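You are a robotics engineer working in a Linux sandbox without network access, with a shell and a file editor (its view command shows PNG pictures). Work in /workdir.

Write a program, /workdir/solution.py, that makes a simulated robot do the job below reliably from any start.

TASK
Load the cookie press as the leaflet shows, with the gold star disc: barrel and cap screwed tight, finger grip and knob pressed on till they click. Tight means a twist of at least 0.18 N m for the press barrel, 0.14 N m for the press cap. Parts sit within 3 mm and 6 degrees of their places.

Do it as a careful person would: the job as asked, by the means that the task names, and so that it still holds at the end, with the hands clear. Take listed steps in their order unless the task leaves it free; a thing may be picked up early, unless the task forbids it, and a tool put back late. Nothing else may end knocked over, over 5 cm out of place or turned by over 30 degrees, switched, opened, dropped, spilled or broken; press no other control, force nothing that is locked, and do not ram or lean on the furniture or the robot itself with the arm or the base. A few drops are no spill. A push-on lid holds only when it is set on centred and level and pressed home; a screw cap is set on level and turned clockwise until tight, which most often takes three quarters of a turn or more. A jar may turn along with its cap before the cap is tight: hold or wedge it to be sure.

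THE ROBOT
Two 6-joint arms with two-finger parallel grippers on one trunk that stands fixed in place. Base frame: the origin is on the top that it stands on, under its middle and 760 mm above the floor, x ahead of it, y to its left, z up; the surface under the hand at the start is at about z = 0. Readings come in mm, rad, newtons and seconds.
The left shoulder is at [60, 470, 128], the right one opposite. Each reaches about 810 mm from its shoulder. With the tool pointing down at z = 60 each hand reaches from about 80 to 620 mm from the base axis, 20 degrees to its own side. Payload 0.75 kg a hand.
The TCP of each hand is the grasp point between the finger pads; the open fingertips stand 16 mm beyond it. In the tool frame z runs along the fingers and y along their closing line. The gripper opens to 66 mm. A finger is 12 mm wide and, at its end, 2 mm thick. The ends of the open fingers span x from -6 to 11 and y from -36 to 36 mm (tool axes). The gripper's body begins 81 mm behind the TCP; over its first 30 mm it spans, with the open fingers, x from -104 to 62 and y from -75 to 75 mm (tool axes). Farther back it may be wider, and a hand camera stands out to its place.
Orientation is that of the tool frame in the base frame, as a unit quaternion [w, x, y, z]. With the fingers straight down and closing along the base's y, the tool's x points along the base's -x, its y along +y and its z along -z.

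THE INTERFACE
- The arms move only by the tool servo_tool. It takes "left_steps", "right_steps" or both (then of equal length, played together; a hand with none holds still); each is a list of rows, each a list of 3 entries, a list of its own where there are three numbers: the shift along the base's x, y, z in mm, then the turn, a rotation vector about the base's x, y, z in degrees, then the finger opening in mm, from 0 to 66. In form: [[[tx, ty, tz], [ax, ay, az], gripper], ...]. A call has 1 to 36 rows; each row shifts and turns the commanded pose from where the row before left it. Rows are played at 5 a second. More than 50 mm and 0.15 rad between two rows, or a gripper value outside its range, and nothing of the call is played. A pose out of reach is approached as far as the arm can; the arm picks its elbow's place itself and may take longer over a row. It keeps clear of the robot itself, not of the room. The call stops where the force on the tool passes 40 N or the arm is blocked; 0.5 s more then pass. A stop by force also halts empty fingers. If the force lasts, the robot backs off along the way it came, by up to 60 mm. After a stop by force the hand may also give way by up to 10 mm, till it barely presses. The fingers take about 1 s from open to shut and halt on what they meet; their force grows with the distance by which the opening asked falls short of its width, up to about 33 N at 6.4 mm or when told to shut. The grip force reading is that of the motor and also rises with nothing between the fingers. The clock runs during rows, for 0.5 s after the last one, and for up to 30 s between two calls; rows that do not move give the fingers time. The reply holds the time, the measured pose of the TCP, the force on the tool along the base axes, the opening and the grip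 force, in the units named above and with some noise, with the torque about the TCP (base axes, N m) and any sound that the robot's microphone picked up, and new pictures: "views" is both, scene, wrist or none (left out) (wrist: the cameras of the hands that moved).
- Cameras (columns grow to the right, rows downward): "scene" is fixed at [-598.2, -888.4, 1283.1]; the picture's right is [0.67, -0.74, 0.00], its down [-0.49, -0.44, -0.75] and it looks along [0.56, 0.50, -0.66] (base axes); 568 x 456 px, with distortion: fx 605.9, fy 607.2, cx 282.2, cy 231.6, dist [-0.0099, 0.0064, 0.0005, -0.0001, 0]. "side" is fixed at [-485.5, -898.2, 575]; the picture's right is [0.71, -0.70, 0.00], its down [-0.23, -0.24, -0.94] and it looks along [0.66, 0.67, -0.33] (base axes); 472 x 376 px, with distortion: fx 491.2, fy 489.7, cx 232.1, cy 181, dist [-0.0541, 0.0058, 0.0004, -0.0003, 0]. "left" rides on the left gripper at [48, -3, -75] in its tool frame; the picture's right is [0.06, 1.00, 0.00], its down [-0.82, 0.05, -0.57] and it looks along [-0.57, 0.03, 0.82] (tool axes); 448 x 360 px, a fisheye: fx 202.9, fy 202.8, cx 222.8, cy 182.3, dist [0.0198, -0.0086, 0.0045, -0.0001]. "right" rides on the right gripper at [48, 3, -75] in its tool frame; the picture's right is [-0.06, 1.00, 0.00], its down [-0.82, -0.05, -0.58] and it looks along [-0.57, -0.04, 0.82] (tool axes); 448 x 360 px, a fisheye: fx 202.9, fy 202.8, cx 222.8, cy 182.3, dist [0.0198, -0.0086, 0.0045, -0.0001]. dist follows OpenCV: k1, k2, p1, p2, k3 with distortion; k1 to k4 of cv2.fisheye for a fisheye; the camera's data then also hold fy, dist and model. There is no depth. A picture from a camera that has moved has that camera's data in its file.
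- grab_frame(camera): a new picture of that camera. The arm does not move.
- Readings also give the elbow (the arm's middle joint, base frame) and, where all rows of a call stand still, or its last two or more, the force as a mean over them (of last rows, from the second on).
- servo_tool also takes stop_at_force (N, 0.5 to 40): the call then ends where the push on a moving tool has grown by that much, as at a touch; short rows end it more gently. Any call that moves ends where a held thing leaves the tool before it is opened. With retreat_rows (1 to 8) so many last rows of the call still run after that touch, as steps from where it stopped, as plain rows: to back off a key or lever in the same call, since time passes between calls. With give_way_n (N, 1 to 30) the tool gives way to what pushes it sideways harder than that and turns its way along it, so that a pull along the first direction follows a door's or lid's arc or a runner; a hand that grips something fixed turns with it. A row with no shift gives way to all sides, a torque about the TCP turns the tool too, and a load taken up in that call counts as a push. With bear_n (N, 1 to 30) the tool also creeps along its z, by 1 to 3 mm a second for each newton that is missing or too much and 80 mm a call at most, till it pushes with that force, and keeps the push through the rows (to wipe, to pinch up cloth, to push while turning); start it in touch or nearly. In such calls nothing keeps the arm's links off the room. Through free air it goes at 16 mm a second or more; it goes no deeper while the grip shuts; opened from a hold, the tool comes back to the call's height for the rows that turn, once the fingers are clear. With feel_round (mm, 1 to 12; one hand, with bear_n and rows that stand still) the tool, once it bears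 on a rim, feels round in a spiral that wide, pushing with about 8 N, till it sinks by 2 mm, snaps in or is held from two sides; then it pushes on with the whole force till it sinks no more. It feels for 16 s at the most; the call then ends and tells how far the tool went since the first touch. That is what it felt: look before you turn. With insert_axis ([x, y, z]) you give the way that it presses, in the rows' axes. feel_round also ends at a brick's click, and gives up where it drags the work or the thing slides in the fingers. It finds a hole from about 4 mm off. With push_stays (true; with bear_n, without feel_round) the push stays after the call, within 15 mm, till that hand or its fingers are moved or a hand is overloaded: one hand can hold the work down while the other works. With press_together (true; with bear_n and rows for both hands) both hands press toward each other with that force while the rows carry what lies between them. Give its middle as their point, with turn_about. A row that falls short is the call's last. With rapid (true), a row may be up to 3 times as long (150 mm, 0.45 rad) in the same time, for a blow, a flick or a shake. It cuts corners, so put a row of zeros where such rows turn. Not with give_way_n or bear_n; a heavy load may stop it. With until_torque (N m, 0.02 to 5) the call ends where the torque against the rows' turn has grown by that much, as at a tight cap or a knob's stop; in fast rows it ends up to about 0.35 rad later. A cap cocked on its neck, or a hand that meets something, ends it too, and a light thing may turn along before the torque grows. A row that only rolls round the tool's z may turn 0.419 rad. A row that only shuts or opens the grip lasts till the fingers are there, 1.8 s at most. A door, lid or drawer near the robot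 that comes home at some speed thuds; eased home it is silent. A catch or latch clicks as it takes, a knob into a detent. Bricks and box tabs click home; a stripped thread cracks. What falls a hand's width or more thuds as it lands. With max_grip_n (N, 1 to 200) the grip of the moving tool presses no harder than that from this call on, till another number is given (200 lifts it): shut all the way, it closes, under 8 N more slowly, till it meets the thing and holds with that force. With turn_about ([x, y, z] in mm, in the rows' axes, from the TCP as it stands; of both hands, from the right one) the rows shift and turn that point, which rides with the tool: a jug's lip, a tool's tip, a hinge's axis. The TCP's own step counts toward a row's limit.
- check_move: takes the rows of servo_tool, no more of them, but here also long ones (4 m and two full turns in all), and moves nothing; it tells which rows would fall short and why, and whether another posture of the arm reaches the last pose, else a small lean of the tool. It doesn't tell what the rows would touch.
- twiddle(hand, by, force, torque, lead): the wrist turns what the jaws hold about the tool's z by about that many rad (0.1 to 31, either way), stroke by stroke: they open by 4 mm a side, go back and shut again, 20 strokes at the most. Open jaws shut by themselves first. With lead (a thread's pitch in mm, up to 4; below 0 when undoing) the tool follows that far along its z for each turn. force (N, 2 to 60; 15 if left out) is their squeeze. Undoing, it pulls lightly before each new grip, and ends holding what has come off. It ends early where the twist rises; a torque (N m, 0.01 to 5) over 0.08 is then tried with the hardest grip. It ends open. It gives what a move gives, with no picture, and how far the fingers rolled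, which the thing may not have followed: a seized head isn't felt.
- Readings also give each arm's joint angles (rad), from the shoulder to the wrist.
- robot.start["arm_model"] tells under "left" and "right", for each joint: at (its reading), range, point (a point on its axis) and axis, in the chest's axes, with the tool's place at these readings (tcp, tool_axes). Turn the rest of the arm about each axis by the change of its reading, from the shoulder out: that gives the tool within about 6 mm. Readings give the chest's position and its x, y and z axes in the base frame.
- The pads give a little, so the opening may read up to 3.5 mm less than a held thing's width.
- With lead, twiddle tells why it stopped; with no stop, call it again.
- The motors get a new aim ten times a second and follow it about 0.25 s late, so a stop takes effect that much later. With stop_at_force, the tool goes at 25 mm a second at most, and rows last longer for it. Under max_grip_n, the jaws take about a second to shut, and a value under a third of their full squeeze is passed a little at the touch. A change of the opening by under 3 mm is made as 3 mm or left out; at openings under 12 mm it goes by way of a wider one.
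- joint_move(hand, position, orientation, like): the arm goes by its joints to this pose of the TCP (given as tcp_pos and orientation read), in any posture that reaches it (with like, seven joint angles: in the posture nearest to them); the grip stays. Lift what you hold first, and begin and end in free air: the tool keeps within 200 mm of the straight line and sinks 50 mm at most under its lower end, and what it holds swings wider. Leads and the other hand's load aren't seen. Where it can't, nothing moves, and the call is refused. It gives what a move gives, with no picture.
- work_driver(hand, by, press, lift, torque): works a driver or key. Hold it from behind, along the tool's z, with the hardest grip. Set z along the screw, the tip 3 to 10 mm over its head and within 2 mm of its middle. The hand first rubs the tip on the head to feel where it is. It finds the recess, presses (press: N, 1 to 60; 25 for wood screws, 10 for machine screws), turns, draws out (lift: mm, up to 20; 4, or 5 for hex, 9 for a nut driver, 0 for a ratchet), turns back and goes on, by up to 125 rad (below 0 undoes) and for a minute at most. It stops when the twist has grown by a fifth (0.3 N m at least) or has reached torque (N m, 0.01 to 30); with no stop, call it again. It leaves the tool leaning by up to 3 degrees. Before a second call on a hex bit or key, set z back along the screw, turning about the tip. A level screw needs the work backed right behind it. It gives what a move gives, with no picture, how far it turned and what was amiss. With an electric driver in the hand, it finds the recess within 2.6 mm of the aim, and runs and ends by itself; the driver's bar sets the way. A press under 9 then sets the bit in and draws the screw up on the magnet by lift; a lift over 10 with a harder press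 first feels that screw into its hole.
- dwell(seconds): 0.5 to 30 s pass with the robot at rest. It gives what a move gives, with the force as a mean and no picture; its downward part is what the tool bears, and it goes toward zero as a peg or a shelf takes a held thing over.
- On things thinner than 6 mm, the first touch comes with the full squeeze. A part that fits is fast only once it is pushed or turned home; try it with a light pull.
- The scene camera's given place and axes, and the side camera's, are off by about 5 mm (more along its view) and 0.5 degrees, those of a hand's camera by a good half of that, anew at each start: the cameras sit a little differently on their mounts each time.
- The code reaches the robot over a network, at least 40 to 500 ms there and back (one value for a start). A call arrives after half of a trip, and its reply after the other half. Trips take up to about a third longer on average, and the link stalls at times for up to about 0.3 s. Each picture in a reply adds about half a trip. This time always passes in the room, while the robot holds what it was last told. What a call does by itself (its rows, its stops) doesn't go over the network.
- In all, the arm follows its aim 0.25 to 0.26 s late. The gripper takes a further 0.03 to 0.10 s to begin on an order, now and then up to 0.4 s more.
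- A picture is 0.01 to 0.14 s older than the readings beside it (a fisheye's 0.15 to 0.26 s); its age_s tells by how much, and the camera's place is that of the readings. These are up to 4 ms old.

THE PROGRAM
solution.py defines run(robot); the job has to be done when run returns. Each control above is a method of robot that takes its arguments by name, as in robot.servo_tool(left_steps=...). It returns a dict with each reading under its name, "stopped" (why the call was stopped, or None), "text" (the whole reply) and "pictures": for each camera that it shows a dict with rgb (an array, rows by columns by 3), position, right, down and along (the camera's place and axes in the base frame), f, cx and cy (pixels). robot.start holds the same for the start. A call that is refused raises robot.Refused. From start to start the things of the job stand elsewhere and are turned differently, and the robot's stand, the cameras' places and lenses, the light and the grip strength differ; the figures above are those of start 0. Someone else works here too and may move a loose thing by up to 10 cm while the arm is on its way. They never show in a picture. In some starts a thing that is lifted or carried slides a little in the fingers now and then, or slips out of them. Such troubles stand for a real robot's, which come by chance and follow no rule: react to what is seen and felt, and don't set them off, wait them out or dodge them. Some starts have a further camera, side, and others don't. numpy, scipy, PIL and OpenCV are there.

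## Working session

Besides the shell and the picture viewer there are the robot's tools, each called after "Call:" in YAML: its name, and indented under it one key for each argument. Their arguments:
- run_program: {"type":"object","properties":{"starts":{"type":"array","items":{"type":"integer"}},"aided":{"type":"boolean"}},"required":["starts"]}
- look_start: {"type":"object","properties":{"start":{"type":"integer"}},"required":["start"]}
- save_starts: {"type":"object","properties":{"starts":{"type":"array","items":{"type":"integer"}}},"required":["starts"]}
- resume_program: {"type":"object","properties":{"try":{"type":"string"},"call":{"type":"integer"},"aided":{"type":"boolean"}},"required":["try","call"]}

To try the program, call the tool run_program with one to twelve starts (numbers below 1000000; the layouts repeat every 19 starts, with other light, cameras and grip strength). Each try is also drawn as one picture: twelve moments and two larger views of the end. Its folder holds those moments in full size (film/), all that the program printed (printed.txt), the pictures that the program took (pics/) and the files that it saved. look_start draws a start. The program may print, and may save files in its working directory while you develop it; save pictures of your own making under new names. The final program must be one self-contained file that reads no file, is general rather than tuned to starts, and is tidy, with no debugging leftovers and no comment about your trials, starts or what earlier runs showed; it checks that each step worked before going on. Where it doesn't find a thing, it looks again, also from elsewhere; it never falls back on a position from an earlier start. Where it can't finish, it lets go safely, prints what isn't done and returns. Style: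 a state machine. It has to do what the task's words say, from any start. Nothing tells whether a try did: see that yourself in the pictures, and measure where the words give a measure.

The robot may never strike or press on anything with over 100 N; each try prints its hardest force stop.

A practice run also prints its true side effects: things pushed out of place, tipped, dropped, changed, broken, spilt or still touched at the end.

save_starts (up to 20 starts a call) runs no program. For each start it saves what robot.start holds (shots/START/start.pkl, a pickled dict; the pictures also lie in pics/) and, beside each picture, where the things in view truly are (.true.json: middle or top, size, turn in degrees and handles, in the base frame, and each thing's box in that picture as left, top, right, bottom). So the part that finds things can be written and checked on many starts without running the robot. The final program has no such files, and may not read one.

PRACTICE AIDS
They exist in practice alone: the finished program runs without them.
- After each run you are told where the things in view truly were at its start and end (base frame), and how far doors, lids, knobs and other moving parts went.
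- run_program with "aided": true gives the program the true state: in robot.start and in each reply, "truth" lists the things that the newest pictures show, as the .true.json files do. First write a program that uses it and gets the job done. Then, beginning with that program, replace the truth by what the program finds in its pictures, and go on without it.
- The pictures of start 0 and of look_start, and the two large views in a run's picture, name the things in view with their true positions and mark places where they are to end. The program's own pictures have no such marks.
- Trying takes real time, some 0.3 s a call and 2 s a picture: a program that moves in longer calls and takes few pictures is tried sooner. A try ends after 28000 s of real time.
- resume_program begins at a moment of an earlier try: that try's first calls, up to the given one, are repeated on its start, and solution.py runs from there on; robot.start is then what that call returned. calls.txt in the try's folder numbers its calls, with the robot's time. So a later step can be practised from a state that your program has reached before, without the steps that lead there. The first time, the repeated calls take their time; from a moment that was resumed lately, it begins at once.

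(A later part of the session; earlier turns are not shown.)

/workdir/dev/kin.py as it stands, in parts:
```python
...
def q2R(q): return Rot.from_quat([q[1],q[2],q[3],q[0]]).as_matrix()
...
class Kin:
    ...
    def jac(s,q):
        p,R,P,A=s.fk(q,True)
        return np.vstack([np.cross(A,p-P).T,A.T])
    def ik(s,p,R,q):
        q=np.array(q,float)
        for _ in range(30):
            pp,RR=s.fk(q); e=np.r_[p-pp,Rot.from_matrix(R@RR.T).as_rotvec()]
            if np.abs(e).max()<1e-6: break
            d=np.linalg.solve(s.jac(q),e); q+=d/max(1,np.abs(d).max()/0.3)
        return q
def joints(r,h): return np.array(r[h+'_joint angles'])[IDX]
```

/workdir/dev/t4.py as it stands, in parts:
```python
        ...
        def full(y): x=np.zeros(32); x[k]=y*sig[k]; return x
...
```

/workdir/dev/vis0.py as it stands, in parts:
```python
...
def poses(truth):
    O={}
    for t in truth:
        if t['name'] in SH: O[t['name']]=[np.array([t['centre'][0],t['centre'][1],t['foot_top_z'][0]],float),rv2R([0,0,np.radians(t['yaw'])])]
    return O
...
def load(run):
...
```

```bash
cd /workdir && cat runs/005_start0/printed.txt | head -52 | cut -c1-170
```

```text
left cmd [403.1 391.8 380. ] err [ 1.  -0.2  0.4] [0.1 0.2 0. ] F [-6.9, 1.2, -6.0] t 1.8 None
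right cmd [ 250. -300.  224.] err [-1.4  1.2  6.3] [0.5 0.  0.1] F [2.2, 2.5, 1.3] t 4.7 None
left cmd [220. 250. 380.] err [ 3.2 -2.6 -0.7] [ 0.6 -0.1 -0.3] F [2.6, -4.2, 3.4] t 7.1 None
left cmd [217. 127. 200.] err [-0.9 -0.9  4.1] [ 0.1 -0.5 -0.3] F [1.1, -0.3, 2.8] t 9.5 None
left cmd [217. 127.  55.] err [-0.9  0.3  4.6] [ 0.1 -0.6 -0.1] F [0.2, -0.8, 2.1] t 12.3 None
 (0, 0, -1.5) (0, 0, 0) 2 [216.4 126.6  56.6] [ 0.1 -0.6 -0.2] [0.6, -1.1, 1.9] [0.08, 0.1, 0.03] 13.7 None
 (0, 0, -1.5) (0, 0, 0) 2 [216.3 127.3  53.3] [ 0.1 -0.6 -0.2] [1.0, -0.1, 1.5] [0.11, 0.13, 0.05] 15.1 None
 (0, 0, -1.5) (0, 0, 0) 2 [216.4 126.7  50.9] [ 0.  -0.6 -0.2] [0.2, -1.6, 1.9] [0.11, 0.1, 0.05] 16.5 None
 (0, 0, -1.5) (0, 0, 0) 2 [216.5 126.8  47.5] [ 0.1 -0.6 -0.2] [0.3, -0.8, 1.3] [0.11, 0.07, 0.06] 17.9 None
 (0, 0, -1.5) (0, 0, 0) 2 [216.4 127.4  44.4] [ 0.1 -0.5 -0.2] [0.6, -1.3, 2.2] [0.1, 0.11, -0.01] 19.3 None
 (0, 0, -1.5) (0, 0, 0) 2 [216.2 127.6  42.1] [ 0.1 -0.6 -0.2] [1.1, -1.2, 1.8] [0.15, 0.1, 0.05] 20.8 None
 (0, 0, -1.5) (0, 0, 0) 2 [216.4 127.5  38. ] [ 0.1 -0.6 -0.2] [1.3, -1.4, 3.0] [0.11, 0.07, 0.01] 22.2 None
 (0, 0, -1.5) (0, 0, 0) 2 [216.4 126.8  35. ] [ 0.1 -0.6 -0.2] [1.0, -2.0, 2.1] [0.13, 0.09, 0.05] 23.6 None
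 (0, 0, -1.5) (0, 0, 0) 2 [217.4 126.2  33. ] [-0.1 -0.7 -0.2] [-0.3, -0.6, 4.7] [0.04, -0.21, 0.05] 25.0 None
 (0, 0, -1.5) (0, 0, 0) 2 [218.3 125.2  32.6] [-0.5 -1.   0.1] [-0.2, -0.9, 6.9] [0.07, -0.51, 0.07] 26.4 None
 (0, 0, -1.5) (0, 0, 0) 2 [219.3 124.4  31.7] [-0.8 -1.4  0.3] [-0.3, -1.0, 12.1] [0.0, -1.03, 0.17] 27.8 None
 (0, 0, -1.5) (0, 0, 0) 2 [220.6 123.4  31.5] [-1.  -1.6  0.5] [-0.6, 0.8, 14.1] [-0.05, -1.39, 0.21] 29.2 None
 (0, 0, -1.5) (0, 0, 0) 2 [222.  122.7  30.7] [-1.4 -1.9  0.7] [-0.9, 1.6, 16.8] [0.04, -1.58, 0.32] 30.6 None
 (0, 0, -1.5) (0, 0, 0) 2 [223.9 121.3  30.6] [-1.7 -2.2  0.9] [0.2, 2.8, 19.2] [0.02, -1.77, 0.4] 32.0 None
 (0, 0, -1.5) (0, 0, 0) 2 [225.5 119.9  30.2] [-2.3 -2.5  0.9] [0.1, 2.1, 21.4] [-0.02, -1.97, 0.42] 33.4 None
 (0, 0, -1.5) (0, 0, 0) 2 [227.3 119.5  29.6] [-2.5 -2.9  1. ] [-1.2, 2.3, 25.0] [-0.02, -2.17, 0.47] 34.8 None
 (0, 0, -1.5) (0, 0, 0) 2 [229.1 118.7  29.1] [-3.  -3.1  1.3] [0.1, 2.4, 26.9] [-0.02, -2.27, 0.49] 36.2 None
 (0, 5, 0) (0, 0, 0) 1 [231.7 121.7  27.9] [-2.9 -3.4  1.1] [3.8, -0.7, 29.8] [0.15, -2.81, 0.45] 37.4 None
 (0, 5, 0) (0, 0, 0) 1 [233.6 127.1  27.1] [-3.  -3.6  0.5] [4.9, -2.4, 28.9] [0.15, -2.65, 0.36] 38.6 None
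 (0, -10, 0) (0, 0, 0) 1 [232.  122.7  27.7] [-2.8 -3.4  0.8] [-1.3, 7.2, 26.7] [-0.07, -2.68, 0.32] 39.8 None
 (0, -10, 0) (0, 0, 0) 1 [233.6 114.2  28.8] [-2.9 -3.4  1.6] [-1.0, 9.4, 27.3] [-0.18, -2.6, 0.41] 41.0 None
 (0, 10, 0) (0, 0, 0) 1 [232.6 117.6  28.1] [-3.  -3.4  1.6] [2.9, -1.1, 30.8] [0.06, -2.97, 0.56] 42.2 None
 (5, 0, 0) (0, 0, 0) 1 [236.6 119.9  27.9] [-2.9 -3.4  1.1] [1.6, 3.9, 24.8] [-0.12, -2.28, 0.32] 43.4 None
 (-10, 0, 0) (0, 0, 0) 1 [230.4 118.1  28. ] [-2.9 -3.4  1.3] [3.6, -0.4, 30.8] [0.07, -2.96, 0.48] 44.6 None
 (5, 0, 0) (0, 0, 0) 1 [230.7 118.3  28.1] [-2.9 -3.4  1.1] [1.0, 1.7, 28.1] [0.11, -2.63, 0.4] 45.8 None
 (0, 0, 0) (0, 0, 5) 1 [229.9 118.3  27.5] [-3.  -3.6  4.8] [2.0, 0.3, 25.0] [0.24, -2.1, 0.2] 47.0 None
 (0, 0, 0) (0, 0, -5) 1 [231.7 119.5  27.4] [-2.8 -3.6  1.5] [1.8, 2.1, 29.7] [0.15, -2.75, 0.45] 48.2 None
 (0, 0, 3) (0, 0, 0) 2 [230.7 121.6  27.7] [-2.2 -3.3  1.5] [0.9, 1.4, 23.8] [-0.13, -2.47, 0.28] 49.6 None
 (0, 0, 3) (0, 0, 0) 2 [225.2 123.3  29.1] [-1.4 -2.6  0.6] [0.6, 0.2, 15.6] [-0.06, -1.73, 0.16] 51.0 None
 (0, 0, 3) (0, 0, 0) 2 [222.1 125.2  29.9] [-0.7 -2.2  0. ] [0.3, 0.3, 11.4] [-0.05, -1.43, 0.0] 52.5 None
 (0, 0, 3) (0, 0, 0) 2 [220.1 127.9  31.1] [ 0.1 -1.7 -0.3] [0.3, -1.1, 7.2] [0.01, -0.99, -0.06] 53.9 None
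 (0, 0, 3) (0, 0, 0) 2 [217.9 130.8  32.2] [ 0.9 -1.1 -0.2] [1.1, -0.4, 1.4] [0.0, -0.55, -0.07] 55.2 None
 (0, 0, 3) (0, 0, 0) 2 [215.8 132.8  33.5] [ 1.5 -0.5 -0.1] [1.2, 0.0, -1.6] [-0.07, -0.24, -0.04] 56.7 None
 (0, 0, 3) (0, 0, 0) 2 [215.1 133.7  38.3] [ 1.8 -0.3  0.1] [0.2, 0.2, -4.2] [-0.12, -0.08, -0.02] 58.1 None
 (0, 0, 3) (0, 0, 0) 2 [215.1 133.8  44. ] [ 1.8 -0.3  0.1] [0.3, 1.0, -3.1] [-0.1, -0.09, -0.06] 59.5 None
 (0, 0, 3) (0, 0, 0) 2 [215.1 132.7  50.5] [ 1.7 -0.3  0. ] [0.8, 0.1, -3.8] [-0.11, -0.11, -0.01] 60.9 None
stop (0, 0, -2) (0, 0, 0) 20 [217.6 127.7  32.2] [ 0.2 -1.1  0.1] [0.5, -0.4, 1.9] [-0.14, -0.23, 0.04] 65.0 stopped in row 18 (left hand): the force on the tool changed 
still (0, 0, 0) (0, 0, 0) 1 [217.  129.4  32.6] [ 0.7 -0.8 -0.3] [-1.0, 1.9, 3.3] [-0.03, -0.6, -0.08] 66.2 None
bear (0, 0, 0) (0, 0, 0) 1 [227.4 119.8  29.4] [-2.3 -2.8  1.1] [0.9, 2.6, 21.8] [-0.04, -1.9, 0.39] 70.0 None
time: 70.0
left_tcp_pos: [227.4, 119.8, 29.4]
left_orientation: [0.024, -0.01, 0.999, -0.02]
left_ft_force: [0.9, 2.6, 21.8]
left_mean force: [0.26, 1.7, 18.18]
left_still pressing with: 20
left_wrist_torque: [-0.04, -1.9, 0.39]
left_gripper_width: 0.0
```

```bash
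cd /workdir && cat > dev/t6.py <<'E'
import sys; sys.path.insert(0,'dev')
from kin import *
np.set_printoptions(suppress=True,linewidth=200,precision=2)
run=sys.argv[1]
L=pickle.load(open(f'runs/{run}/log.pkl','rb')); st=L[0][2]; h='left'
K=Kin(st,h); p=np.array(st[h+'_tcp_pos'],float); R=q2R(st[h+'_orientation']); E=[];T=[]
for n,k,r in L[1:]:
    if h+'_steps' not in k: continue
    if r['stopped']: break
    for row in k[h+'_steps']: p=p+row[0]; R=Rot.from_rotvec(row[1],degrees=True).as_matrix()@R
    q=K.ik(np.array(r[h+'_tcp_pos']),q2R(r[h+'_orientation']),joints(r,h)); qc=K.ik(p,R,q)
    J=K.jac(q); J[:3]/=1000; E.append(q-qc); T.append(J.T@np.r_[r[h+'_ft_force'],r[h+'_wrist_torque']])
    print((q*1000).round(0),(E[-1]*1000).round(0),T[-1])
E,T=np.array(E)[4:],np.array(T)[4:]
for j in range(6):
    a=np.polyfit(E[:,j],T[:,j],1); print('  j',j,'kp %.1f off %.2f res %.2f  tau range %.2f %.2f'%(a[0],a[1],np.std(T[:,j]-np.polyval(a,E[:,j])),T[:,j].min(),T[:,j].max()))
L=pickle.load(open(f'runs/004_start0/log.pkl','rb'))
r=[r for n,k,r in L if n=='grab_frame'][0]; print({k:v for k,v in r['pictures']['left'].items() if k!='rgb'})
E
python dev/t6.py 005_start0
```

```text
[ 225.  146.  847.   -1. 2154.  223.] [  1.  10. -15.  -1.  10.  -0.] [0.13 0.27 1.67 0.04 1.31 0.  ]
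[ 944. -146. 1211.   -8. 2084.  933.] [  2.  17. -15.  -9.   5.  -9.] [ 0.12  0.3  -1.15  0.07 -0.98 -0.01]
[1149.   62. 1575.   -7. 1503. 1143.] [  7.  -1. -13.  -8.  12.   2.] [-0.35 -0.86 -0.86 -0.11 -0.    0.02]
[1149.  197. 1902.  -11. 1041. 1151.] [  7. -11.  -2. -12.  11.  11.] [ 0.07 -0.69 -0.68  0.03 -0.01 -0.01]
[1149.  204. 1903.  -11. 1032. 1149.] [  7.  -9.  -5. -12.  11.   9.] [-0.06 -0.69 -0.82  0.04 -0.14  0.03]
[1148.  208. 1911.  -11. 1021. 1149.] [  7. -10.  -2. -12.  10.   9.] [-0.38 -0.45 -0.41 -0.06  0.05  0.05]
[1148.  213. 1913.  -10. 1012. 1148.] [  7. -11.  -3. -11.  10.   8.] [ 0.13 -0.69 -0.9   0.14 -0.17  0.05]
[1148.  220. 1916.  -11. 1004. 1149.] [  7.  -9.  -4. -12.  11.   9.] [-0.04 -0.43 -0.51  0.05 -0.04  0.06]
[1147.  224. 1922.   -9.  995. 1147.] [  5. -11.  -2. -10.  11.   7.] [ 0.01 -0.81 -0.94  0.04 -0.15 -0.01]
[1148.  227. 1927.  -11.  986. 1149.] [  7. -13.  -1. -12.  11.   9.] [-0.24 -0.63 -0.84 -0.04 -0.13  0.05]
[1148.  235. 1931.  -11.  974. 1149.] [  6. -11.   0. -12.   8.   9.] [-0.24 -1.16 -1.28 -0.09 -0.23  0.01]
[1148.  242. 1932.  -11.  965. 1150.] [  7.  -9.  -2. -12.   9.  10.] [-0.08 -0.84 -1.19  0.03 -0.29  0.05]
[1147.  246. 1934.  -11.  955. 1149.] [  5. -11.  -4. -12.   8.   8.] [ 0.15 -1.87 -1.37 -0.07 -0.14  0.05]
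[1147.  246. 1936.  -15.  945. 1157.] [  6. -17.  -5. -16.   7.  17.] [ 0.14 -2.83 -2.14 -0.29 -0.31  0.06]
[1147.  247. 1939.  -19.  934. 1164.] [  6. -22.  -5. -20.   5.  24.] [ 0.09 -5.1  -3.74 -0.59 -0.62  0.16]
[1146.  248. 1937.  -22.  929. 1166.] [  5. -26. -10. -23.   9.  26.] [-0.13 -5.91 -3.79 -0.9  -0.48  0.19]
[1145.  249. 1940.  -26.  918. 1172.] [  4. -32. -10. -27.   7.  32.] [-0.27 -6.88 -4.16 -1.03 -0.34  0.28]
[1143.  251. 1937.  -27.  911. 1175.] [  2. -36. -16. -28.   9.  34.] [-0.93 -7.87 -4.66 -1.36 -0.35  0.35]
[1141.  251. 1939.  -29.  897. 1174.] [ -0. -42. -16. -30.   4.  34.] [-0.8  -8.94 -5.6  -1.44 -0.65  0.34]
[1140.  252. 1941.  -35.  889. 1178.] [ -2. -47. -18. -36.   5.  38.] [ -0.43 -10.38  -6.35  -1.41  -0.65   0.38]
[1136.  252. 1943.  -35.  878. 1179.] [ -5. -53. -19. -36.   3.  39.] [ -0.93 -11.25  -7.09  -1.66  -0.85   0.37]
[1130.  250. 1951.  -43.  870. 1176.] [ -6. -44. -29. -44.   3.  41.] [ -1.65 -12.86  -9.55  -2.49  -1.82   0.3 ]
[1119.  239. 1971.  -43.  858. 1154.] [-11. -43. -28. -44.  -2.  25.] [ -1.62 -12.56 -10.02  -2.43  -2.2    0.21]
[1129.  249. 1953.  -44.  871. 1169.] [-13. -57.  -8. -45.  -4.  29.] [ -1.11 -10.85  -5.38  -2.15  -0.08   0.2 ]
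[1134.  269. 1918.  -43.  885. 1187.] [-18. -60.  -4. -44.  -5.  37.] [ -1.69 -11.18  -4.99  -2.21   0.23   0.29]
[1132.  260. 1935.  -42.  875. 1185.] [ -9. -46. -26. -43.   0.  45.] [ -1.39 -13.51  -9.98  -2.38  -1.98   0.4 ]
[1120.  260. 1936.  -42.  876. 1165.] [ -9. -51. -17. -43.  -3.  37.] [ -1.57 -10.54  -6.43  -2.04  -0.81   0.21]
[1137.  257. 1940.  -44.  875. 1185.] [-16. -43. -30. -45.   4.  33.] [ -1.68 -13.41  -9.8   -2.57  -1.87   0.33]
[1136.  257. 1940.  -43.  875. 1182.] [ -5. -49. -21. -44.   0.  42.] [ -1.04 -11.88  -7.81  -2.14  -1.08   0.26]
[1140.  257. 1943.  -48.  871. 1253.] [ -2. -49. -18. -49.  -4.  26.] [ -0.95 -10.48  -7.29  -1.96  -1.04   0.08]
[1134.  257. 1943.  -47.  874. 1188.] [ -7. -49. -19. -48.  -1.  48.] [ -1.44 -12.5   -8.21  -2.36  -1.1    0.31]
[1134.  256. 1943.  -47.  885. 1188.] [ -7. -37. -13. -48.  -7.  48.] [ -0.83 -10.3   -6.88  -1.96  -1.17   0.19]
[1143.  252. 1943.  -40.  907. 1176.] [  1. -29.  -8. -41.  -4.  36.] [-0.4  -6.77 -4.72 -1.34 -0.86  0.12]
[1147.  249. 1942.  -36.  924. 1168.] [  5. -19.  -2. -37.  -5.  27.] [-0.15 -4.96 -3.42 -1.16 -0.63 -0.02]
[1148.  247. 1941.  -34.  944. 1161.] [  6. -10.   4. -35.  -4.  21.] [ 0.13 -3.23 -2.59 -0.78 -0.62 -0.06]
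[1148.  244. 1941.  -29.  964. 1160.] [  7.  -1.  10. -30.  -2.  20.] [-0.24 -0.83 -0.87 -0.6  -0.38 -0.06]
[1148.  242. 1939.  -21.  982. 1156.] [  6.   8.  15. -22.  -2.  16.] [-0.36  0.39  0.04 -0.36 -0.26 -0.03]
[1149.  233. 1933.  -21. 1003. 1161.] [  7.  10.  16. -22.   1.  21.] [-0.08  1.42  0.92 -0.06 -0.14 -0.02]
[1149.  223. 1926.  -21. 1020. 1161.] [  7.  10.  18. -22.  -0.  21.] [-0.2   1.09  0.92 -0.17  0.01 -0.06]
[1149.  213. 1915.  -20. 1039. 1159.] [  8.  10.  15. -21.   0.  18.] [-0.28  1.25  0.72 -0.17 -0.21 -0.01]
  j 0 kp 73.7 off -0.60 res 0.24  tau range -1.69 0.15
  j 1 kp 232.8 off 0.17 res 1.55  tau range -13.51 1.42
  j 2 kp 248.8 off -2.08 res 1.30  tau range -10.02 0.92
  j 3 kp 65.3 off 0.84 res 0.30  tau range -2.57 0.14
  j 4 kp 38.1 off -0.71 res 0.56  tau range -2.20 0.23
  j 5 kp 9.0 off -0.09 res 0.09  tau range -0.06 0.40
{'position': array([173.1, 128.7, 340.3]), 'right': array([-0.06,  1.  , -0.  ]), 'down': array([0.81, 0.05, 0.58]), 'along': array([ 0.58,  0.03, -0.81]), 'f': 202.9, 'cx': 222.8, 'cy': 182.3, 'fy': 202.8, 'dist': array([ 0.02, -0.01,  0.  , -0.  ]), 'model': 'fisheye', 'age_s': 0.2}
```

```bash
mkdir -p /workdir/src && cd /workdir/src && cat > a_geometry.py <<'E'
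"""Load the cookie press: star disc, barrel, dough, plunger, cap, finger grip, knob.

The hand cameras do all the measuring. Outlines of the board, the parts and the fingers are matched
to the pictures, and one Kalman filter turns the matches into the places of the parts and the errors
of the two arms. A state machine (Job) then fetches, fits and checks one part after the other.
Lengths are in mm, angles in rad, poses are 4 x 4 matrices in the base frame.
"""
import cv2
import numpy as np
from scipy.spatial.transform import Rotation

UP = np.array([0.0, 0.0, 1.0])
DEG = np.pi / 180
BOARD_TOP = 12.0


class Trouble(Exception):
    """A step did not work out."""


# ---------------------------------------------------------------- geometry

def unit(v):
    return v / np.maximum(np.linalg.norm(v, axis=-1, keepdims=True), 1e-12)


def turn(vector):
    return cv2.Rodrigues(np.asarray(vector, float))[0]


def turn_of(matrix):
    return Rotation.from_matrix(matrix).as_rotvec()


def pose(position=(0, 0, 0), axes=np.eye(3)):
    result = np.eye(4)
    result[:3, :3], result[:3, 3] = axes, position
    return result


def inverse(frame):
    return pose(-frame[:3, 3] @ frame[:3, :3], frame[:3, :3].T)


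def apply(frame, points):
    return np.asarray(points, float) @ frame[:3, :3].T + frame[:3, 3]


def shifted(frame, by):
    return pose(by) @ frame


def turned_about(point, vector):
    return pose(point, turn(vector)) @ pose(-np.asarray(point))


def offset(six):
    """The pose given by a shift and a rotation vector."""
    return pose(six[:3], turn(six[3:]))


def difference(goal, frame):
    """Shift and rotation vector that lead from frame to goal."""
    return np.r_[goal[:3, 3] - frame[:3, 3], turn_of(goal[:3, :3] @ frame[:3, :3].T)]


def twists(point, axes=np.eye(3)):
    """Motions of space, taken at the origin, for shifts along and turns about axes through point."""
    return np.block([[axes, np.cross(point, axes.T).T], [np.zeros((3, 3)), axes]])


def tilt(frame, other=np.eye(4)):
    return np.arccos(np.clip(frame[:3, 2] @ other[:3, 2], -1, 1))


def heading(vector):
    return np.arctan2(vector[1], vector[0])


def wrapped(angle, period=2 * np.pi):
    return (angle + period / 2) % period - period / 2


def tool_axes(yaw, lean=0.0):
    """Fingers down, camera facing along yaw, fingertips swung forward by lean."""
    return turn(UP * yaw) @ turn([0, -lean, 0]) @ np.diag([-1.0, 1.0, -1.0])


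def squared_up(matrix):
    left, _, right = np.linalg.svd(matrix)
    return left @ right


class Belief:
    """One Gaussian estimate over all unknowns, handed out in blocks."""

    def __init__(self):
        self.mean = np.zeros(0)
        self.cov = np.zeros((0, 0))

    def add(self, sigma):
        block = slice(len(self.mean), len(self.mean) + len(sigma))
        self.mean = np.pad(self.mean, (0, len(sigma)))
        self.cov = np.pad(self.cov, (0, len(sigma)))
        self.loosen(block, sigma)
        return block

    def loosen(self, block, sigma):
        self.cov[block, block] += np.diag(np.square(sigma))

    def fade(self, block, kept, sigma):
        """Forget a block in part; sigma is its spread once it is wholly forgotten."""
        self.mean[block] *= kept
        self.cov[block] *= kept
        self.cov[:, block] *= kept
        self.loosen(block, np.sqrt(1 - kept ** 2) * np.asarray(sigma))


E
cat > b_shapes.py <<'E'
# ---------------------------------------------------------------- shapes
# An outline has one row for each point: position, tangent, outward normal (in the shape's frame).

class Lathe:
    """A turned part, from its (radius, height) profile taken counter-clockwise."""
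    CELLS = 4

    def __init__(self, profile, creases=()):
        self.profile = np.array(profile, float)
        self.creases = creases
        self.radius, self.height = self.profile.max(0)
        grid = np.zeros((int(self.height * self.CELLS) + 3, int(self.radius * self.CELLS) + 3), np.uint8)
        cv2.fillPoly(grid, [np.round(self.profile * self.CELLS * 8).astype(np.int32)], 1, shift=3)
        self.solid = cv2.erode(grid, np.ones((3, 3), np.uint8)) > 0

    def contains(self, points):
        column = (np.hypot(points[..., 0], points[..., 1]) * self.CELLS + 0.5).astype(int)
        row = (points[..., 2] * self.CELLS + 0.5).astype(int)
        rows, columns = self.solid.shape
        return self.solid[np.clip(row, 0, rows - 1), np.minimum(column, columns - 1)] & (row >= 0)

    def outline(self, eye, step):
        runs = np.roll(self.profile, -1, 0) - self.profile
        normals = unit(runs[:, ::-1] * [1, -1])
        distance, bearing = np.hypot(eye[0], eye[1]), heading(eye)
        rows = [np.zeros((0, 9))]

        def sweep(angles, place, tangent, normal):
            out = np.c_[np.cos(angles), np.sin(angles), 0 * angles]
            lifted = [out * v[..., :1] + UP * v[..., 1:] for v in (place, tangent, normal)]
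            if not tangent.any():
                lifted[1] = np.cross(UP, out)
            rows.append(np.hstack(lifted))

        for i, corner in enumerate(self.profile):
            before, after = normals[i - 1], normals[i]
            if corner[0] > 0 and before[0] * after[1] > before[1] * after[0]:
                count = max(16, int(2 * np.pi * corner[0] / step))
                angles = (np.arange(count) + 0.5) * 2 * np.pi / count
                to_eye = np.c_[distance * np.cos(angles), eye[2] + 0 * angles] - corner
                faces = (to_eye @ before > 0) * 1 + (to_eye @ after > 0)
                seen = (faces == 1) | ((faces == 2) & (i in self.creases))
                sweep(bearing + angles[seen], corner, np.zeros(2), unit(before + after))
            if after[0] > 1e-6:
                cosine = (corner[0] - after[1] * (eye[2] - corner[1]) / after[0]) / distance
                count = max(1, int(np.linalg.norm(runs[i]) / step))
                places = corner + runs[i] * (np.arange(count)[:, None] + 0.5) / count
                for side in (-1, 1) if abs(cosine) < 1 else ():
                    sweep(np.full(count, bearing + side * np.arccos(cosine)), places, unit(runs[i]), after)
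        return np.vstack(rows)


class Prism:
    """A flat part, from its plan taken counter-clockwise."""
    CELLS = 2

    def __init__(self, plan, height, top_only=False):
        self.plan, self.height, self.top_only = np.array(plan, float), height, top_only
        self.radius = np.linalg.norm(self.plan, axis=1).max()
        grid = np.zeros((int(2 * (self.radius + 2) * self.CELLS),) * 2, np.uint8)
        cv2.fillPoly(grid, [np.round((self.plan + self.radius + 2) * self.CELLS * 8).astype(np.int32)], 1, shift=3)
        self.solid = cv2.erode(grid, np.ones((3, 3), np.uint8)) > 0

    def contains(self, points):
        cell = np.clip(((points[..., :2] + self.radius + 2) * self.CELLS + 0.5).astype(int), 0, len(self.solid) - 1)
        return self.solid[cell[..., 1], cell[..., 0]] & (abs(points[..., 2] - self.height / 2) < self.height / 2 - 0.2)

    def outline(self, eye, step):
        rows = []
        for corner, run in zip(self.plan, np.roll(self.plan, -1, 0) - self.plan):
            count = max(1, int(np.linalg.norm(run) / step))
            places = corner + run * (np.arange(count)[:, None] + 0.5) / count
            normal = unit(run[::-1] * [1, -1])
            top = self.top_only or ((eye[:2] - corner) @ normal > 0) != (eye[2] > self.height)
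            rest = np.r_[self.height * top, unit(run), 0, normal * 0.7, 0.7 if top else -0.7]
            rows.append(np.c_[places, np.tile(rest, (count, 1))])
        return np.vstack(rows)


def arc(centre, radius, start, end, count):
    angles = np.linspace(start, end, count)
    return np.c_[np.cos(angles), np.sin(angles)] * radius + centre


def point_symmetric(*arcs):
    return np.vstack(arcs + tuple(-a for a in arcs))


BOARD_HALF = np.array([249.75, 129.5])
BOARD = Prism(point_symmetric(arc(BOARD_HALF - 14, 14, 0, 90 * DEG, 5),
                              arc((BOARD_HALF - 14) * [-1, 1], 14, 90 * DEG, np.pi, 5)), BOARD_TOP, top_only=True)
FOOT = Lathe([(31.5, 0), (33.8, 0), (29.5, 12), (29, 27), (26.3, 27), (26, 14), (21.3, 13.6), (21.3, 11.5), (26, 12)],
             creases=(3, 4))
DISC = Lathe([(0, 0), (24.4, 0), (24.4, 2), (0, 2)])
DOUGH = Lathe([(0, 0), (18, 0), (21, 4), (21, 74), (17.7, 78), (0, 78)])
PLUNGER = Lathe([(0, 0), (21.2, 0), (22.1, 2.9), (22.3, 7.8), (4.7, 7.8), (4.7, 107.7), (0, 107.7)])
BARREL = Lathe([(23.3, 0), (25, 0), (25, 115), (23.3, 115)], creases=(3,))
CAP = Lathe([(0, 0), (29, 0), (29.1, 12.5), (27, 15.5), (10.7, 16), (10.9, 27), (9.9, 28), (5, 28), (5, 15), (0, 15)])
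GRIP = Prism(point_symmetric(arc((0, 0), 16, 36 * DEG, 144 * DEG, 9), arc((-38.5, 0), 9.5, 90 * DEG, 270 * DEG, 7)), 10.5)
KNOB = Lathe([(0, 0), (9.4, 0), (9.9, 11.6), (16.5, 16.9), (17.3, 20), (17.7, 26), (15.9, 28.7), (9.9, 31.1), (0, 32)])

# One finger as the hand's camera sees it, in the tool frame, with y counted from its pad.
FINGER = np.array([(20, 90, -75), (27, 32, -52), (16.88, 23.21, -30), (8.45, 0.29, 16.55), (-1.39, 0.03, 15.76),
                   (-25.46, 6.65, -50), (-32, 8, -80), (-32, 90, -90)])
FINGER_EDGES = ((2, 0.35, 0.95, 14), (3, 0.2, 0.8, 4), (4, 0.05, 0.85, 20))


def on_finger(points, side, width):
    return (points + [0, width / 2, 0]) * [1, side, 1]


def finger_outline(width):
    rows = []
    for side in (-1, 1):
        corners = on_finger(FINGER, side, width)
        for i, start, end, count in FINGER_EDGES:
            run = corners[i + 1] - corners[i]
            places = corners[i] + run * np.linspace(start, end, count)[:, None]
            rows.append(np.c_[places, np.tile(np.r_[unit(run), 0, 0, 0], (count, 1))])
    return np.vstack(rows)


def hand_spheres(width):
    """Spheres (centre and radius, in the tool frame) that stand for the hand."""
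    finger = np.array([(3.5, 0, 11, 5.5), (2.5, 3, 2, 8), (1, 7, -12, 12), (-1, 13, -30, 18), (-2, 20, -56, 26)])
    fingers = [np.c_[on_finger(finger[:, :3], side, width), finger[:, 3]] for side in (-1, 1)]
    rail = [(x, y, -104, 25) for x in (-15, 15) for y in (-52, -26, 0, 26, 52)]
    mounts = [(x, y, z, 22) for x, z in ((-84, -108), (-58, -102), (-60, -135), (42, -92), (42, -120)) for y in (-10, 10)]
    return np.vstack(fingers + [rail, mounts, [(0, 0, -145, 45), (0, 0, -195, 45)]])


E
cat > c_picture.py <<'E'
# ---------------------------------------------------------------- pictures

class Picture:
    """A fisheye picture, split into lightness, redness and yellowness on a log scale."""
    IMAGE_CIRCLE = 218

    def __init__(self, data):
        self.focal = np.array([data["f"], data["fy"]])
        self.centre = np.array([data["cx"], data["cy"]])
        self.dist = np.r_[np.asarray(data["dist"], float)[::-1], 1]
        red, green, blue = np.log(np.asarray(data["rgb"], np.float32) + 15).transpose(2, 0, 1)
        channels = [(red + 2 * green + blue) / 4, red - green, green - blue - 1.5 * (red - green)]
        self.colour = cv2.GaussianBlur(np.dstack(channels), (0, 0), 0.6)
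        rows, columns = np.indices(red.shape)
        self.usable = np.hypot(columns - self.centre[0], rows - self.centre[1]) < self.IMAGE_CIRCLE
        self.usable[:3] = self.usable[-3:] = self.usable[:, :3] = self.usable[:, -3:] = False
        self.clear = self.usable.copy()

    def project(self, points):
        """Pixels of points given in the camera's frame."""
        across = np.hypot(points[..., 0], points[..., 1]) + 1e-9
        angle = np.arctan2(across, points[..., 2])
        spread = angle * np.polyval(self.dist, np.minimum(angle, 1.4) ** 2)
        return points[..., :2] * (spread / across)[..., None] * self.focal + self.centre

    def rays(self, pixels):
        flat = (pixels - self.centre) / self.focal
        angle = spread = np.linalg.norm(flat, axis=-1, keepdims=True) + 1e-12
        for _ in range(5):
            angle = spread / np.polyval(self.dist, angle ** 2)
        return np.concatenate([flat * np.sin(angle) / spread, np.cos(angle)], -1)

    def mask_fingers(self, camera_in_tool, width):
        mask = np.zeros(self.usable.shape, np.uint8)
        for side in (-1, 1):
            corners = apply(inverse(camera_in_tool), on_finger(FINGER, side, width))
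            border = np.linspace(corners, np.roll(corners, -1, 0), 8, axis=1).reshape(-1, 3)
            cv2.fillPoly(mask, [np.round(self.project(border)).astype(np.int32)], 1)
        self.clear = self.usable & (cv2.dilate(mask, np.ones((7, 7), np.uint8)) == 0)

    def sample(self, pixels, image=None):
        image = self.colour if image is None else image
        grid = pixels.reshape(-1, pixels.shape[-2], 2).astype(np.float32)
        values = cv2.remap(image, grid, None, cv2.INTER_LINEAR, borderMode=cv2.BORDER_REPLICATE)
        return values.reshape(pixels.shape[:-1] + image.shape[2:])

    def shows(self, pixels, mask=None):
        mask = self.clear if mask is None else mask
        cell = np.clip(np.round(pixels).astype(int), 0, np.array(mask.shape[::-1]) - 1)
        return mask[cell[..., 1], cell[..., 0]]

    def edge_strength(self, pixels, normals, reach, weights):
        """How strong an edge is at each half pixel along the normals, to the reach on either side."""
        steps = np.arange(-2 * reach - 2, 2 * reach + 3) / 2
        line = pixels[:, None] + normals[:, None] * steps[:, None]
        along = normals[:, None, ::-1] * [1, -1]
        profile = sum(self.sample(line + along * side) for side in (-1.2, 0, 1.2)) / 3
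        return np.linalg.norm((profile[:, 4:] - profile[:, :-4]) * weights, axis=-1)

    def find_edges(self, pixels, normals, slide, reach, weights):
        """Slide an outline onto the picture's edges, then snap each point to the best edge within reach.

        Returns how far each point went along its normal, and the strength of its edge.
        """
        span = int(1.5 * slide + reach) + 2
        strength = self.edge_strength(pixels, normals, span, weights)
        points = np.arange(len(pixels))
        steps = np.arange(-int(slide), int(slide) + 1)
        slides = np.stack(np.meshgrid(steps, steps), -1).reshape(-1, 2)
        support = np.tanh(strength / 0.2)[points, np.round(2 * (slides @ normals.T + span)).astype(int)].mean(1)
        best = slides[np.argmax(support * (1 - 0.2 * np.square(slides).sum(1) / max(slide, 1) ** 2))]
        away = np.arange(1, strength.shape[1] - 1) / 2 - span - (normals @ best)[:, None]
        inner = strength[:, 1:-1]
        peaks = (inner >= strength[:, :-2]) & (inner > strength[:, 2:]) & (abs(away) <= reach) & (inner > 0.04)
        merit = peaks * inner * np.exp(-0.5 * (away / (0.8 * reach)) ** 2)
        peak = merit.argmax(1) + 1
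        before, at, after = (strength[points, peak + i] for i in (-1, 0, 1))
        moved = peak / 2 - span + 0.25 * (before - after) / np.minimum(before - 2 * at + after, -1e-9)
        found = merit.max(1) > 0
        return np.where(found, moved, 0), np.where(found, at, 0)


E
cat > d_arm.py <<'E'
# ---------------------------------------------------------------- arms

class Arm:
    """One arm: its kinematics with the errors that the pictures reveal, and its soft, sticky joints."""
    JOINTS = [0, 1, 3, 4, 5, 6]
    STIFFNESS = np.array([70.0, 240.0, 280.0, 65.0, 70.0, 10.0])           # N m / rad
    USUAL_SLACK = np.array([2.0, 9.0, 8.0, 3.0, 4.0, 4.0]) / 1000           # half of each joint's dead band
    FINEST_STEP = np.array([0.5, 0.8, 0.8, 1.2, 1.2, 4.0]) / 1000
    DRIFT = np.r_[[0.5] * 3, [0.1 * DEG] * 3]                               # what the error model leaves out

    def __init__(self, link, side, belief):
        self.link, self.side, self.belief = link, side, belief
        start = link.reading
        model, chest = start["arm_model"][side], np.asarray(start["chest position"], float)
        self.rest = np.array(model["at"])[self.JOINTS]
        self.limits = np.array(model["range"])[self.JOINTS]
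        self.points = np.array(model["point"])[self.JOINTS] + chest
        self.axes = unit(np.array(model["axis"])[self.JOINTS])
        self.tool = pose(model["tcp"] + chest, squared_up(np.array(model["tool_axes"]).T))
        self.shoulder = self.points[1]
        camera = start["pictures"][side]
        camera_axes = squared_up(np.array([camera["right"], camera["down"], camera["along"]]).T)
        self.mount = inverse(self.read_pose()) @ pose(camera["position"], camera_axes)
        self.joint_error = belief.add([2.3 * DEG] * 6)
        self.sag = belief.add([0.001, 0.002, 0.003, 0.004, 0.007, 0.001])
        self.base_error = belief.add([4, 4, 4, 0.4 * DEG, 0.4 * DEG, 0])
        self.drift = belief.add(self.DRIFT)
        self.mount_error = belief.add([3.0] * 3 + [0.35 * DEG] * 3)
        self.angles = self.read_angles()
        self.aim = self.read_pose()
        self.lag_rising, self.lag_falling = -self.USUAL_SLACK, self.USUAL_SLACK.copy()
        self.opening = 66.0
        self.held = None

    # -- readings

    def reading(self, name):
        return self.link.reading[f"{self.side}_{name}"]

    @property
    def width(self):
        return self.reading("gripper_width")

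    def read_pose(self):
        return pose(self.reading("tcp_pos"), Rotation.from_quat(np.roll(self.reading("orientation"), -1)).as_matrix())

    def read_angles(self):
        """The joint readings, sharpened by the steadier reading of the tool."""
        angles = np.array(self.reading("joint angles"))[self.JOINTS]
        trust = np.r_[[1 / 0.1] * 3, [1 / 0.0007] * 3]
        rows = np.vstack([self.jacobian(angles) * trust[:, None], np.eye(6) / 0.0008])
        misfit = np.r_[difference(self.read_pose(), self.chain(angles)[0]) * trust, np.zeros(6)]
        return angles + np.linalg.lstsq(rows, misfit, rcond=None)[0]

    def update(self):
        angles = self.read_angles()
        gone = abs(angles - self.angles) @ [1, 1, 1, 0.5, 0.5, 0.2]
        self.belief.fade(self.drift, np.exp(-gone / 0.8), self.DRIFT)
        self.angles = angles

    # -- kinematics

    def chain(self, angles):
        """Pose of the tool, and place and axis of each joint, as the robot itself reckons them."""
        frame, points, axes = np.eye(4), [], []
        for point, axis, angle in zip(self.points, self.axes, angles - self.rest):
            points.append(apply(frame, point))
            axes.append(frame[:3, :3] @ axis)
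            frame = frame @ turned_about(point, axis * angle)
        return frame @ self.tool, np.array(points), np.array(axes)

    def jacobian(self, angles):
        tool, points, axes = self.chain(angles)
        return np.vstack([np.cross(axes, tool[:3, 3] - points).T, axes.T])

    def weight_torques(self, angles):
        tool, points, axes = self.chain(angles)
        masses = [(points[1:3].mean(0), 1), (points[[2, 4]].mean(0), 2), (apply(tool, [-10, 0, -130]), 5)]
        return sum(np.sum(np.cross(place - points, -0.0078 * UP) * axes, 1) * (np.arange(6) <= last)
                   for place, last in masses)

    def true_chain(self, angles):
        mean = self.belief.mean
        tool, points, axes = self.chain(angles + mean[self.joint_error] + mean[self.sag] * self.weight_torques(angles))
        base = pose(self.shoulder) @ offset(mean[self.base_error]) @ pose(-self.shoulder)
        return base @ tool @ offset(mean[self.drift]), apply(base, points), axes @ base[:3, :3].T

    @property
    def pose(self):
        return self.true_chain(self.angles)[0]

    def sensitivity(self):
        """How the tool moves with each unknown of the belief."""
        tool, points, axes = self.true_chain(self.angles)
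        result = np.zeros((6, len(self.belief.mean)))
        result[:, self.joint_error] = np.vstack([np.cross(points, axes).T, axes.T])
        result[:, self.sag] = result[:, self.joint_error] * self.weight_torques(self.angles)
        result[:, self.base_error] = twists(self.shoulder)
        result[:, self.drift] = twists(tool[:3, 3], tool[:3, :3])
        return result

    @property
    def camera_in_tool(self):
        return self.mount @ offset(self.belief.mean[self.mount_error])

    @property
    def camera(self):
        return self.pose @ self.camera_in_tool

    def camera_sensitivity(self):
        camera, result = self.camera, self.sensitivity()
        result[:, self.mount_error] = twists(camera[:3, 3], camera[:3, :3])
        return result

    def solve(self, goal, angles, chain=None):
        """Joint readings that bring the tool to the goal, or None."""
        for _ in range(25):
            tool, points, axes = (chain or self.true_chain)(angles)
            error = difference(goal, tool)
            if abs(error[:3]).max() < 0.02 and abs(error[3:]).max() < 1e-4:
                return angles
            step = np.linalg.solve(np.vstack([np.cross(axes, tool[:3, 3] - points).T, axes.T]), error)
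            angles = angles + step / max(1, abs(step).max() / 0.5)
        return None

    def posture(self, goal):
        """A comfortable posture for the goal, off the joints' ends and the wrist's singularity, or None."""
        wrist = apply(goal, [0, 0, -200]) - self.shoulder
        if np.linalg.norm(wrist) > 615:
            return None
        swing = wrapped(heading(wrist) - heading(self.points[4] - self.shoulder)) * np.sign(self.axes[0, 2])
        seed = np.array([self.rest[0] + swing, 0.1, 1.5, 0.0, 1.2, 0.0])
        tool, _, axes = self.chain(seed)
        seed[5] = difference(goal, tool)[3:] @ axes[5]
        angles = self.solve(goal, seed)
        if angles is None:
            return None
        angles[5] = wrapped(angles[5])
        inside = np.all(angles > self.limits[:, 0] + 0.12) and np.all(angles < self.limits[:, 1] - 0.12)
        return angles if inside and angles[2] > 0.4 and angles[4] > 0.25 and abs(angles[3]) < 1.4 else None

    def spheres(self, angles, width):
        """Spheres that stand for the hand and the forearm."""
        tool, points, _ = self.true_chain(angles)
        hand = hand_spheres(width)
        forearm = np.linspace(points[4], points[2], 8)[1:]
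        return np.vstack([np.c_[apply(tool, hand[:, :3]), hand[:, 3]], np.c_[forearm, np.full(len(forearm), 38)]])

    # -- motion

    @property
    def lag(self):
        """By how much each joint's reading exceeds its aim."""
        aimed = self.solve(self.aim, self.angles, self.chain)
        return np.zeros(6) if aimed is None else self.angles - aimed

    def play(self, aims, rests=1, **options):
        """Run the aim through the given poses. Returns why the robot stopped, if it did."""
        rows = []
        for aim in aims:
            step = difference(aim, self.aim)
            pieces = int(max(np.linalg.norm(step[:3]) / 48, np.linalg.norm(step[3:]) / 0.145)) + 1
            rows += [[(step[:3] / pieces).tolist(), (step[3:] / pieces / DEG).tolist(), self.opening]] * pieces
            self.aim = aim
        rows += [[[0, 0, 0], [0, 0, 0], self.opening]] * rests
        for first in range(0, len(rows), 36):
            stopped = self.link.servo(**{f"{self.side}_steps": rows[first:first + 36]}, **options)
            if stopped:
                self.aim = self.read_pose()
                return stopped
        return None

    def path(self, goal, shares):
        """Joint readings along a straight line of the TCP, the tool turning as the joints have it."""
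        start = self.pose
        near = np.linalg.norm(difference(goal, start)[3:]) < 0.5
        end = self.solve(goal, self.angles) if near else self.posture(goal)
        if end is None:
            raise Trouble(f"the {self.side} hand can't reach its goal")
        result = []
        for share in shares:
            between = self.angles + share * (end - self.angles)
            straight = pose(start[:3, 3] + share * (goal - start)[:3, 3], self.true_chain(between)[0][:3, :3])
            exact = self.solve(straight, between)
            result.append(between if exact is None else exact)
        return np.array(result)

    def glide(self, goal, speed=150.0, learn=True):
        """Go straight to the goal, leading each joint by its dead band."""
        end = self.path(goal, [1.0])[0]
        travel = np.linalg.norm(difference(goal, self.pose)[:3])
        count = int(1.5 * max(5 * travel / speed, abs(end - self.angles).max() / 0.13)) + 2
        path = self.path(goal, 0.5 - 0.5 * np.cos(np.pi * np.arange(1, count + 1) / count))
        lag, reached, way, aims = self.lag, self.angles, np.zeros(6), []
        before = self.angles
        for angles in path:
            moves = abs(angles - reached) > self.FINEST_STEP
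            way = np.where(moves, np.sign(angles - reached), way)
            reached = np.where(moves | (way * (angles - reached) > 0), angles, reached)
            lag = np.where(way > 0, self.lag_rising, np.where(way < 0, self.lag_falling, lag))
            aims.append(self.chain(reached - lag)[0])
        stopped = self.play(aims)
        if stopped:
            raise Trouble(f"the {self.side} arm was stopped: {stopped}")
        if learn:
            self.learn_slack(way, abs(self.angles - before) > 0.06)

    def learn_slack(self, way, far):
        """Take the lag of the joints that were just driven as the edge of their dead band."""
        lag = self.lag
        change = np.where(way > 0, lag - self.lag_rising, np.where(way < 0, lag - self.lag_falling, 0))
        self.lag_rising = self.lag_rising + change * ((way > 0) | far)
        self.lag_falling = self.lag_falling + change * ((way < 0) | far)
        band = np.clip(self.lag_falling - self.lag_rising, 0.3 * self.USUAL_SLACK, 6 * self.USUAL_SLACK)
        self.lag_rising = np.where(way < 0, self.lag_falling - band, self.lag_rising)
        self.lag_falling = self.lag_rising + band

    def settle(self, goal, point=(0, 0, 0), within=0.3, tries=7):
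        """Creep until a point of the tool is at its goal. Returns how far off it is sideways."""
        for attempt in range(tries + 1):
            miss = apply(goal, point) - apply(self.pose, point)
            sideways = np.linalg.norm(miss[:2])
            if attempt == tries or (sideways < within and abs(miss[2]) < 2.5 * within
                                    and tilt(goal, self.pose) < 1.2 * within * DEG):
                return sideways
            self.glide(goal, speed=25)

    def grip(self, opening, force=None):
        self.opening = float(opening)
        self.play([], rests=3, **({} if force is None else {"max_grip_n": force}))


class Link:
    """The robot's controls; keeps the newest readings and the sounds heard."""

    def __init__(self, robot):
        self.robot, self.reading, self.arms, self.heard = robot, robot.start, [], []

    def servo(self, **arguments):
        self.reading = self.robot.servo_tool(**arguments)
        for arm in self.arms:
            arm.update()
        return self.reading["stopped"]

    def picture(self, side):
        return Picture(self.robot.grab_frame(camera=side)["pictures"][side])


E
cat > ../dev/hook.py <<'E'


# ---- development only
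import pickle as _pickle
class Logged:
    def __init__(s, robot):
        s._r = robot; s.start = robot.start; s.Refused = robot.Refused; s.log = [('start', {}, robot.start)]
    def __getattr__(s, name):
        def call(**k):
            r = getattr(s._r, name)(**k); s.log.append((name, k, r)); return r
        return call
    def save(s): _pickle.dump(s.log, open('log.pkl', 'wb'))
np.set_printoptions(suppress=True, linewidth=200, precision=2)
E
cat > ../dev/e5.py <<'E'
def run(robot):
    robot = Logged(robot)
    try:
        link = Link(robot); belief = Belief()
        L, R = link.arms = [Arm(link, s, belief) for s in ('left', 'right')]
        def go(a, p, yaw, lean=0, pic=True, fine=False):
            g = pose(p, tool_axes(yaw * DEG, lean * DEG)); a.glide(g)
            e = [difference(g, a.pose)]
            if fine:
                n = len(robot.log); a.settle(g); e.append(difference(g, a.pose)); print(a.side, 'err', *[np.r_[v[:3], v[3:] / DEG].round(1) for v in e], len(robot.log) - n)
            if pic: link.picture(a.side)
        p = L.pose; L.glide(shifted(p, [0, 0, max(0, 370 - p[2, 3])]))
        go(R, [240, -300, 230], 0, pic=False)
        go(L, [200, 250, 370], 0, pic=False)
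        go(L, [210, 130, 320], 0)
        go(L, [260, 40, 240], 0, fine=True)
        go(L, [240, 170, 230], -35, fine=True)
        go(L, [190, 280, 280], -45, pic=False)
        go(R, [240, -80, 230], 0)
        go(R, [230, -90, 200], 60, 15, fine=True)
        print((L.lag_rising * 1000).round(), (L.lag_falling * 1000).round(), (R.lag_rising * 1000).round(), (R.lag_falling * 1000).round())
    finally:
        robot.save()
E
cd /workdir && cat src/[a-d]_*.py dev/hook.py dev/e5.py > solution.py && python -c "
import pickle,sys
exec(open('solution.py').read())
class Rb: start=pickle.load(open('shots/3/start.pkl','rb'))
link=Link(Rb); b=Belief(); L,R=link.arms=[Arm(link,s,b) for s in('left','right')]
import time; t=time.time()
print(L.pose,L.mount,L.lag); 
for a,p,y,l in[(L,[210,130,320],0,0),(L,[260,40,240],0,0),(L,[240,170,230],-35,0),(L,[190,280,280],-45,0),(L,[200,250,370],0,0),(R,[240,-80,230],0,0),(R,[230,-90,200],60,15),(R,[230,100,230],70,30)]: print(a.posture(pose(p,tool_axes(y*DEG,l*DEG))))
print(time.time()-t)
"
```

```text
[[ -1.     0.    -0.01 248.87]
 [  0.     1.     0.01 336.23]
 [  0.01   0.01  -1.   260.1 ]
 [  0.     0.     0.     1.  ]] [[  0.06  -0.82  -0.57  46.26]
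 [  1.     0.05   0.03  -2.53]
 [  0.    -0.58   0.82 -75.96]
 [  0.     0.     0.     1.  ]] [-0.  0. -0.  0.  0. -0.]
[1.16 0.1  1.14 0.   1.91 1.16]
[1.14 0.44 0.91 0.   1.79 1.14]
[ 1.03 -0.03  1.6   0.    1.57  0.42]
[ 0.97 -0.41  1.8   0.    1.75  0.19]
[ 1.   -0.22  1.32  0.    2.04  1.  ]
[1.14 0.25 1.24 0.   1.66 1.14]
[ 1.17  0.02  1.66 -0.03  1.2   0.13]
[ 1.29  0.51  0.92 -0.04  1.19  0.08]
0.0191953182220459
```

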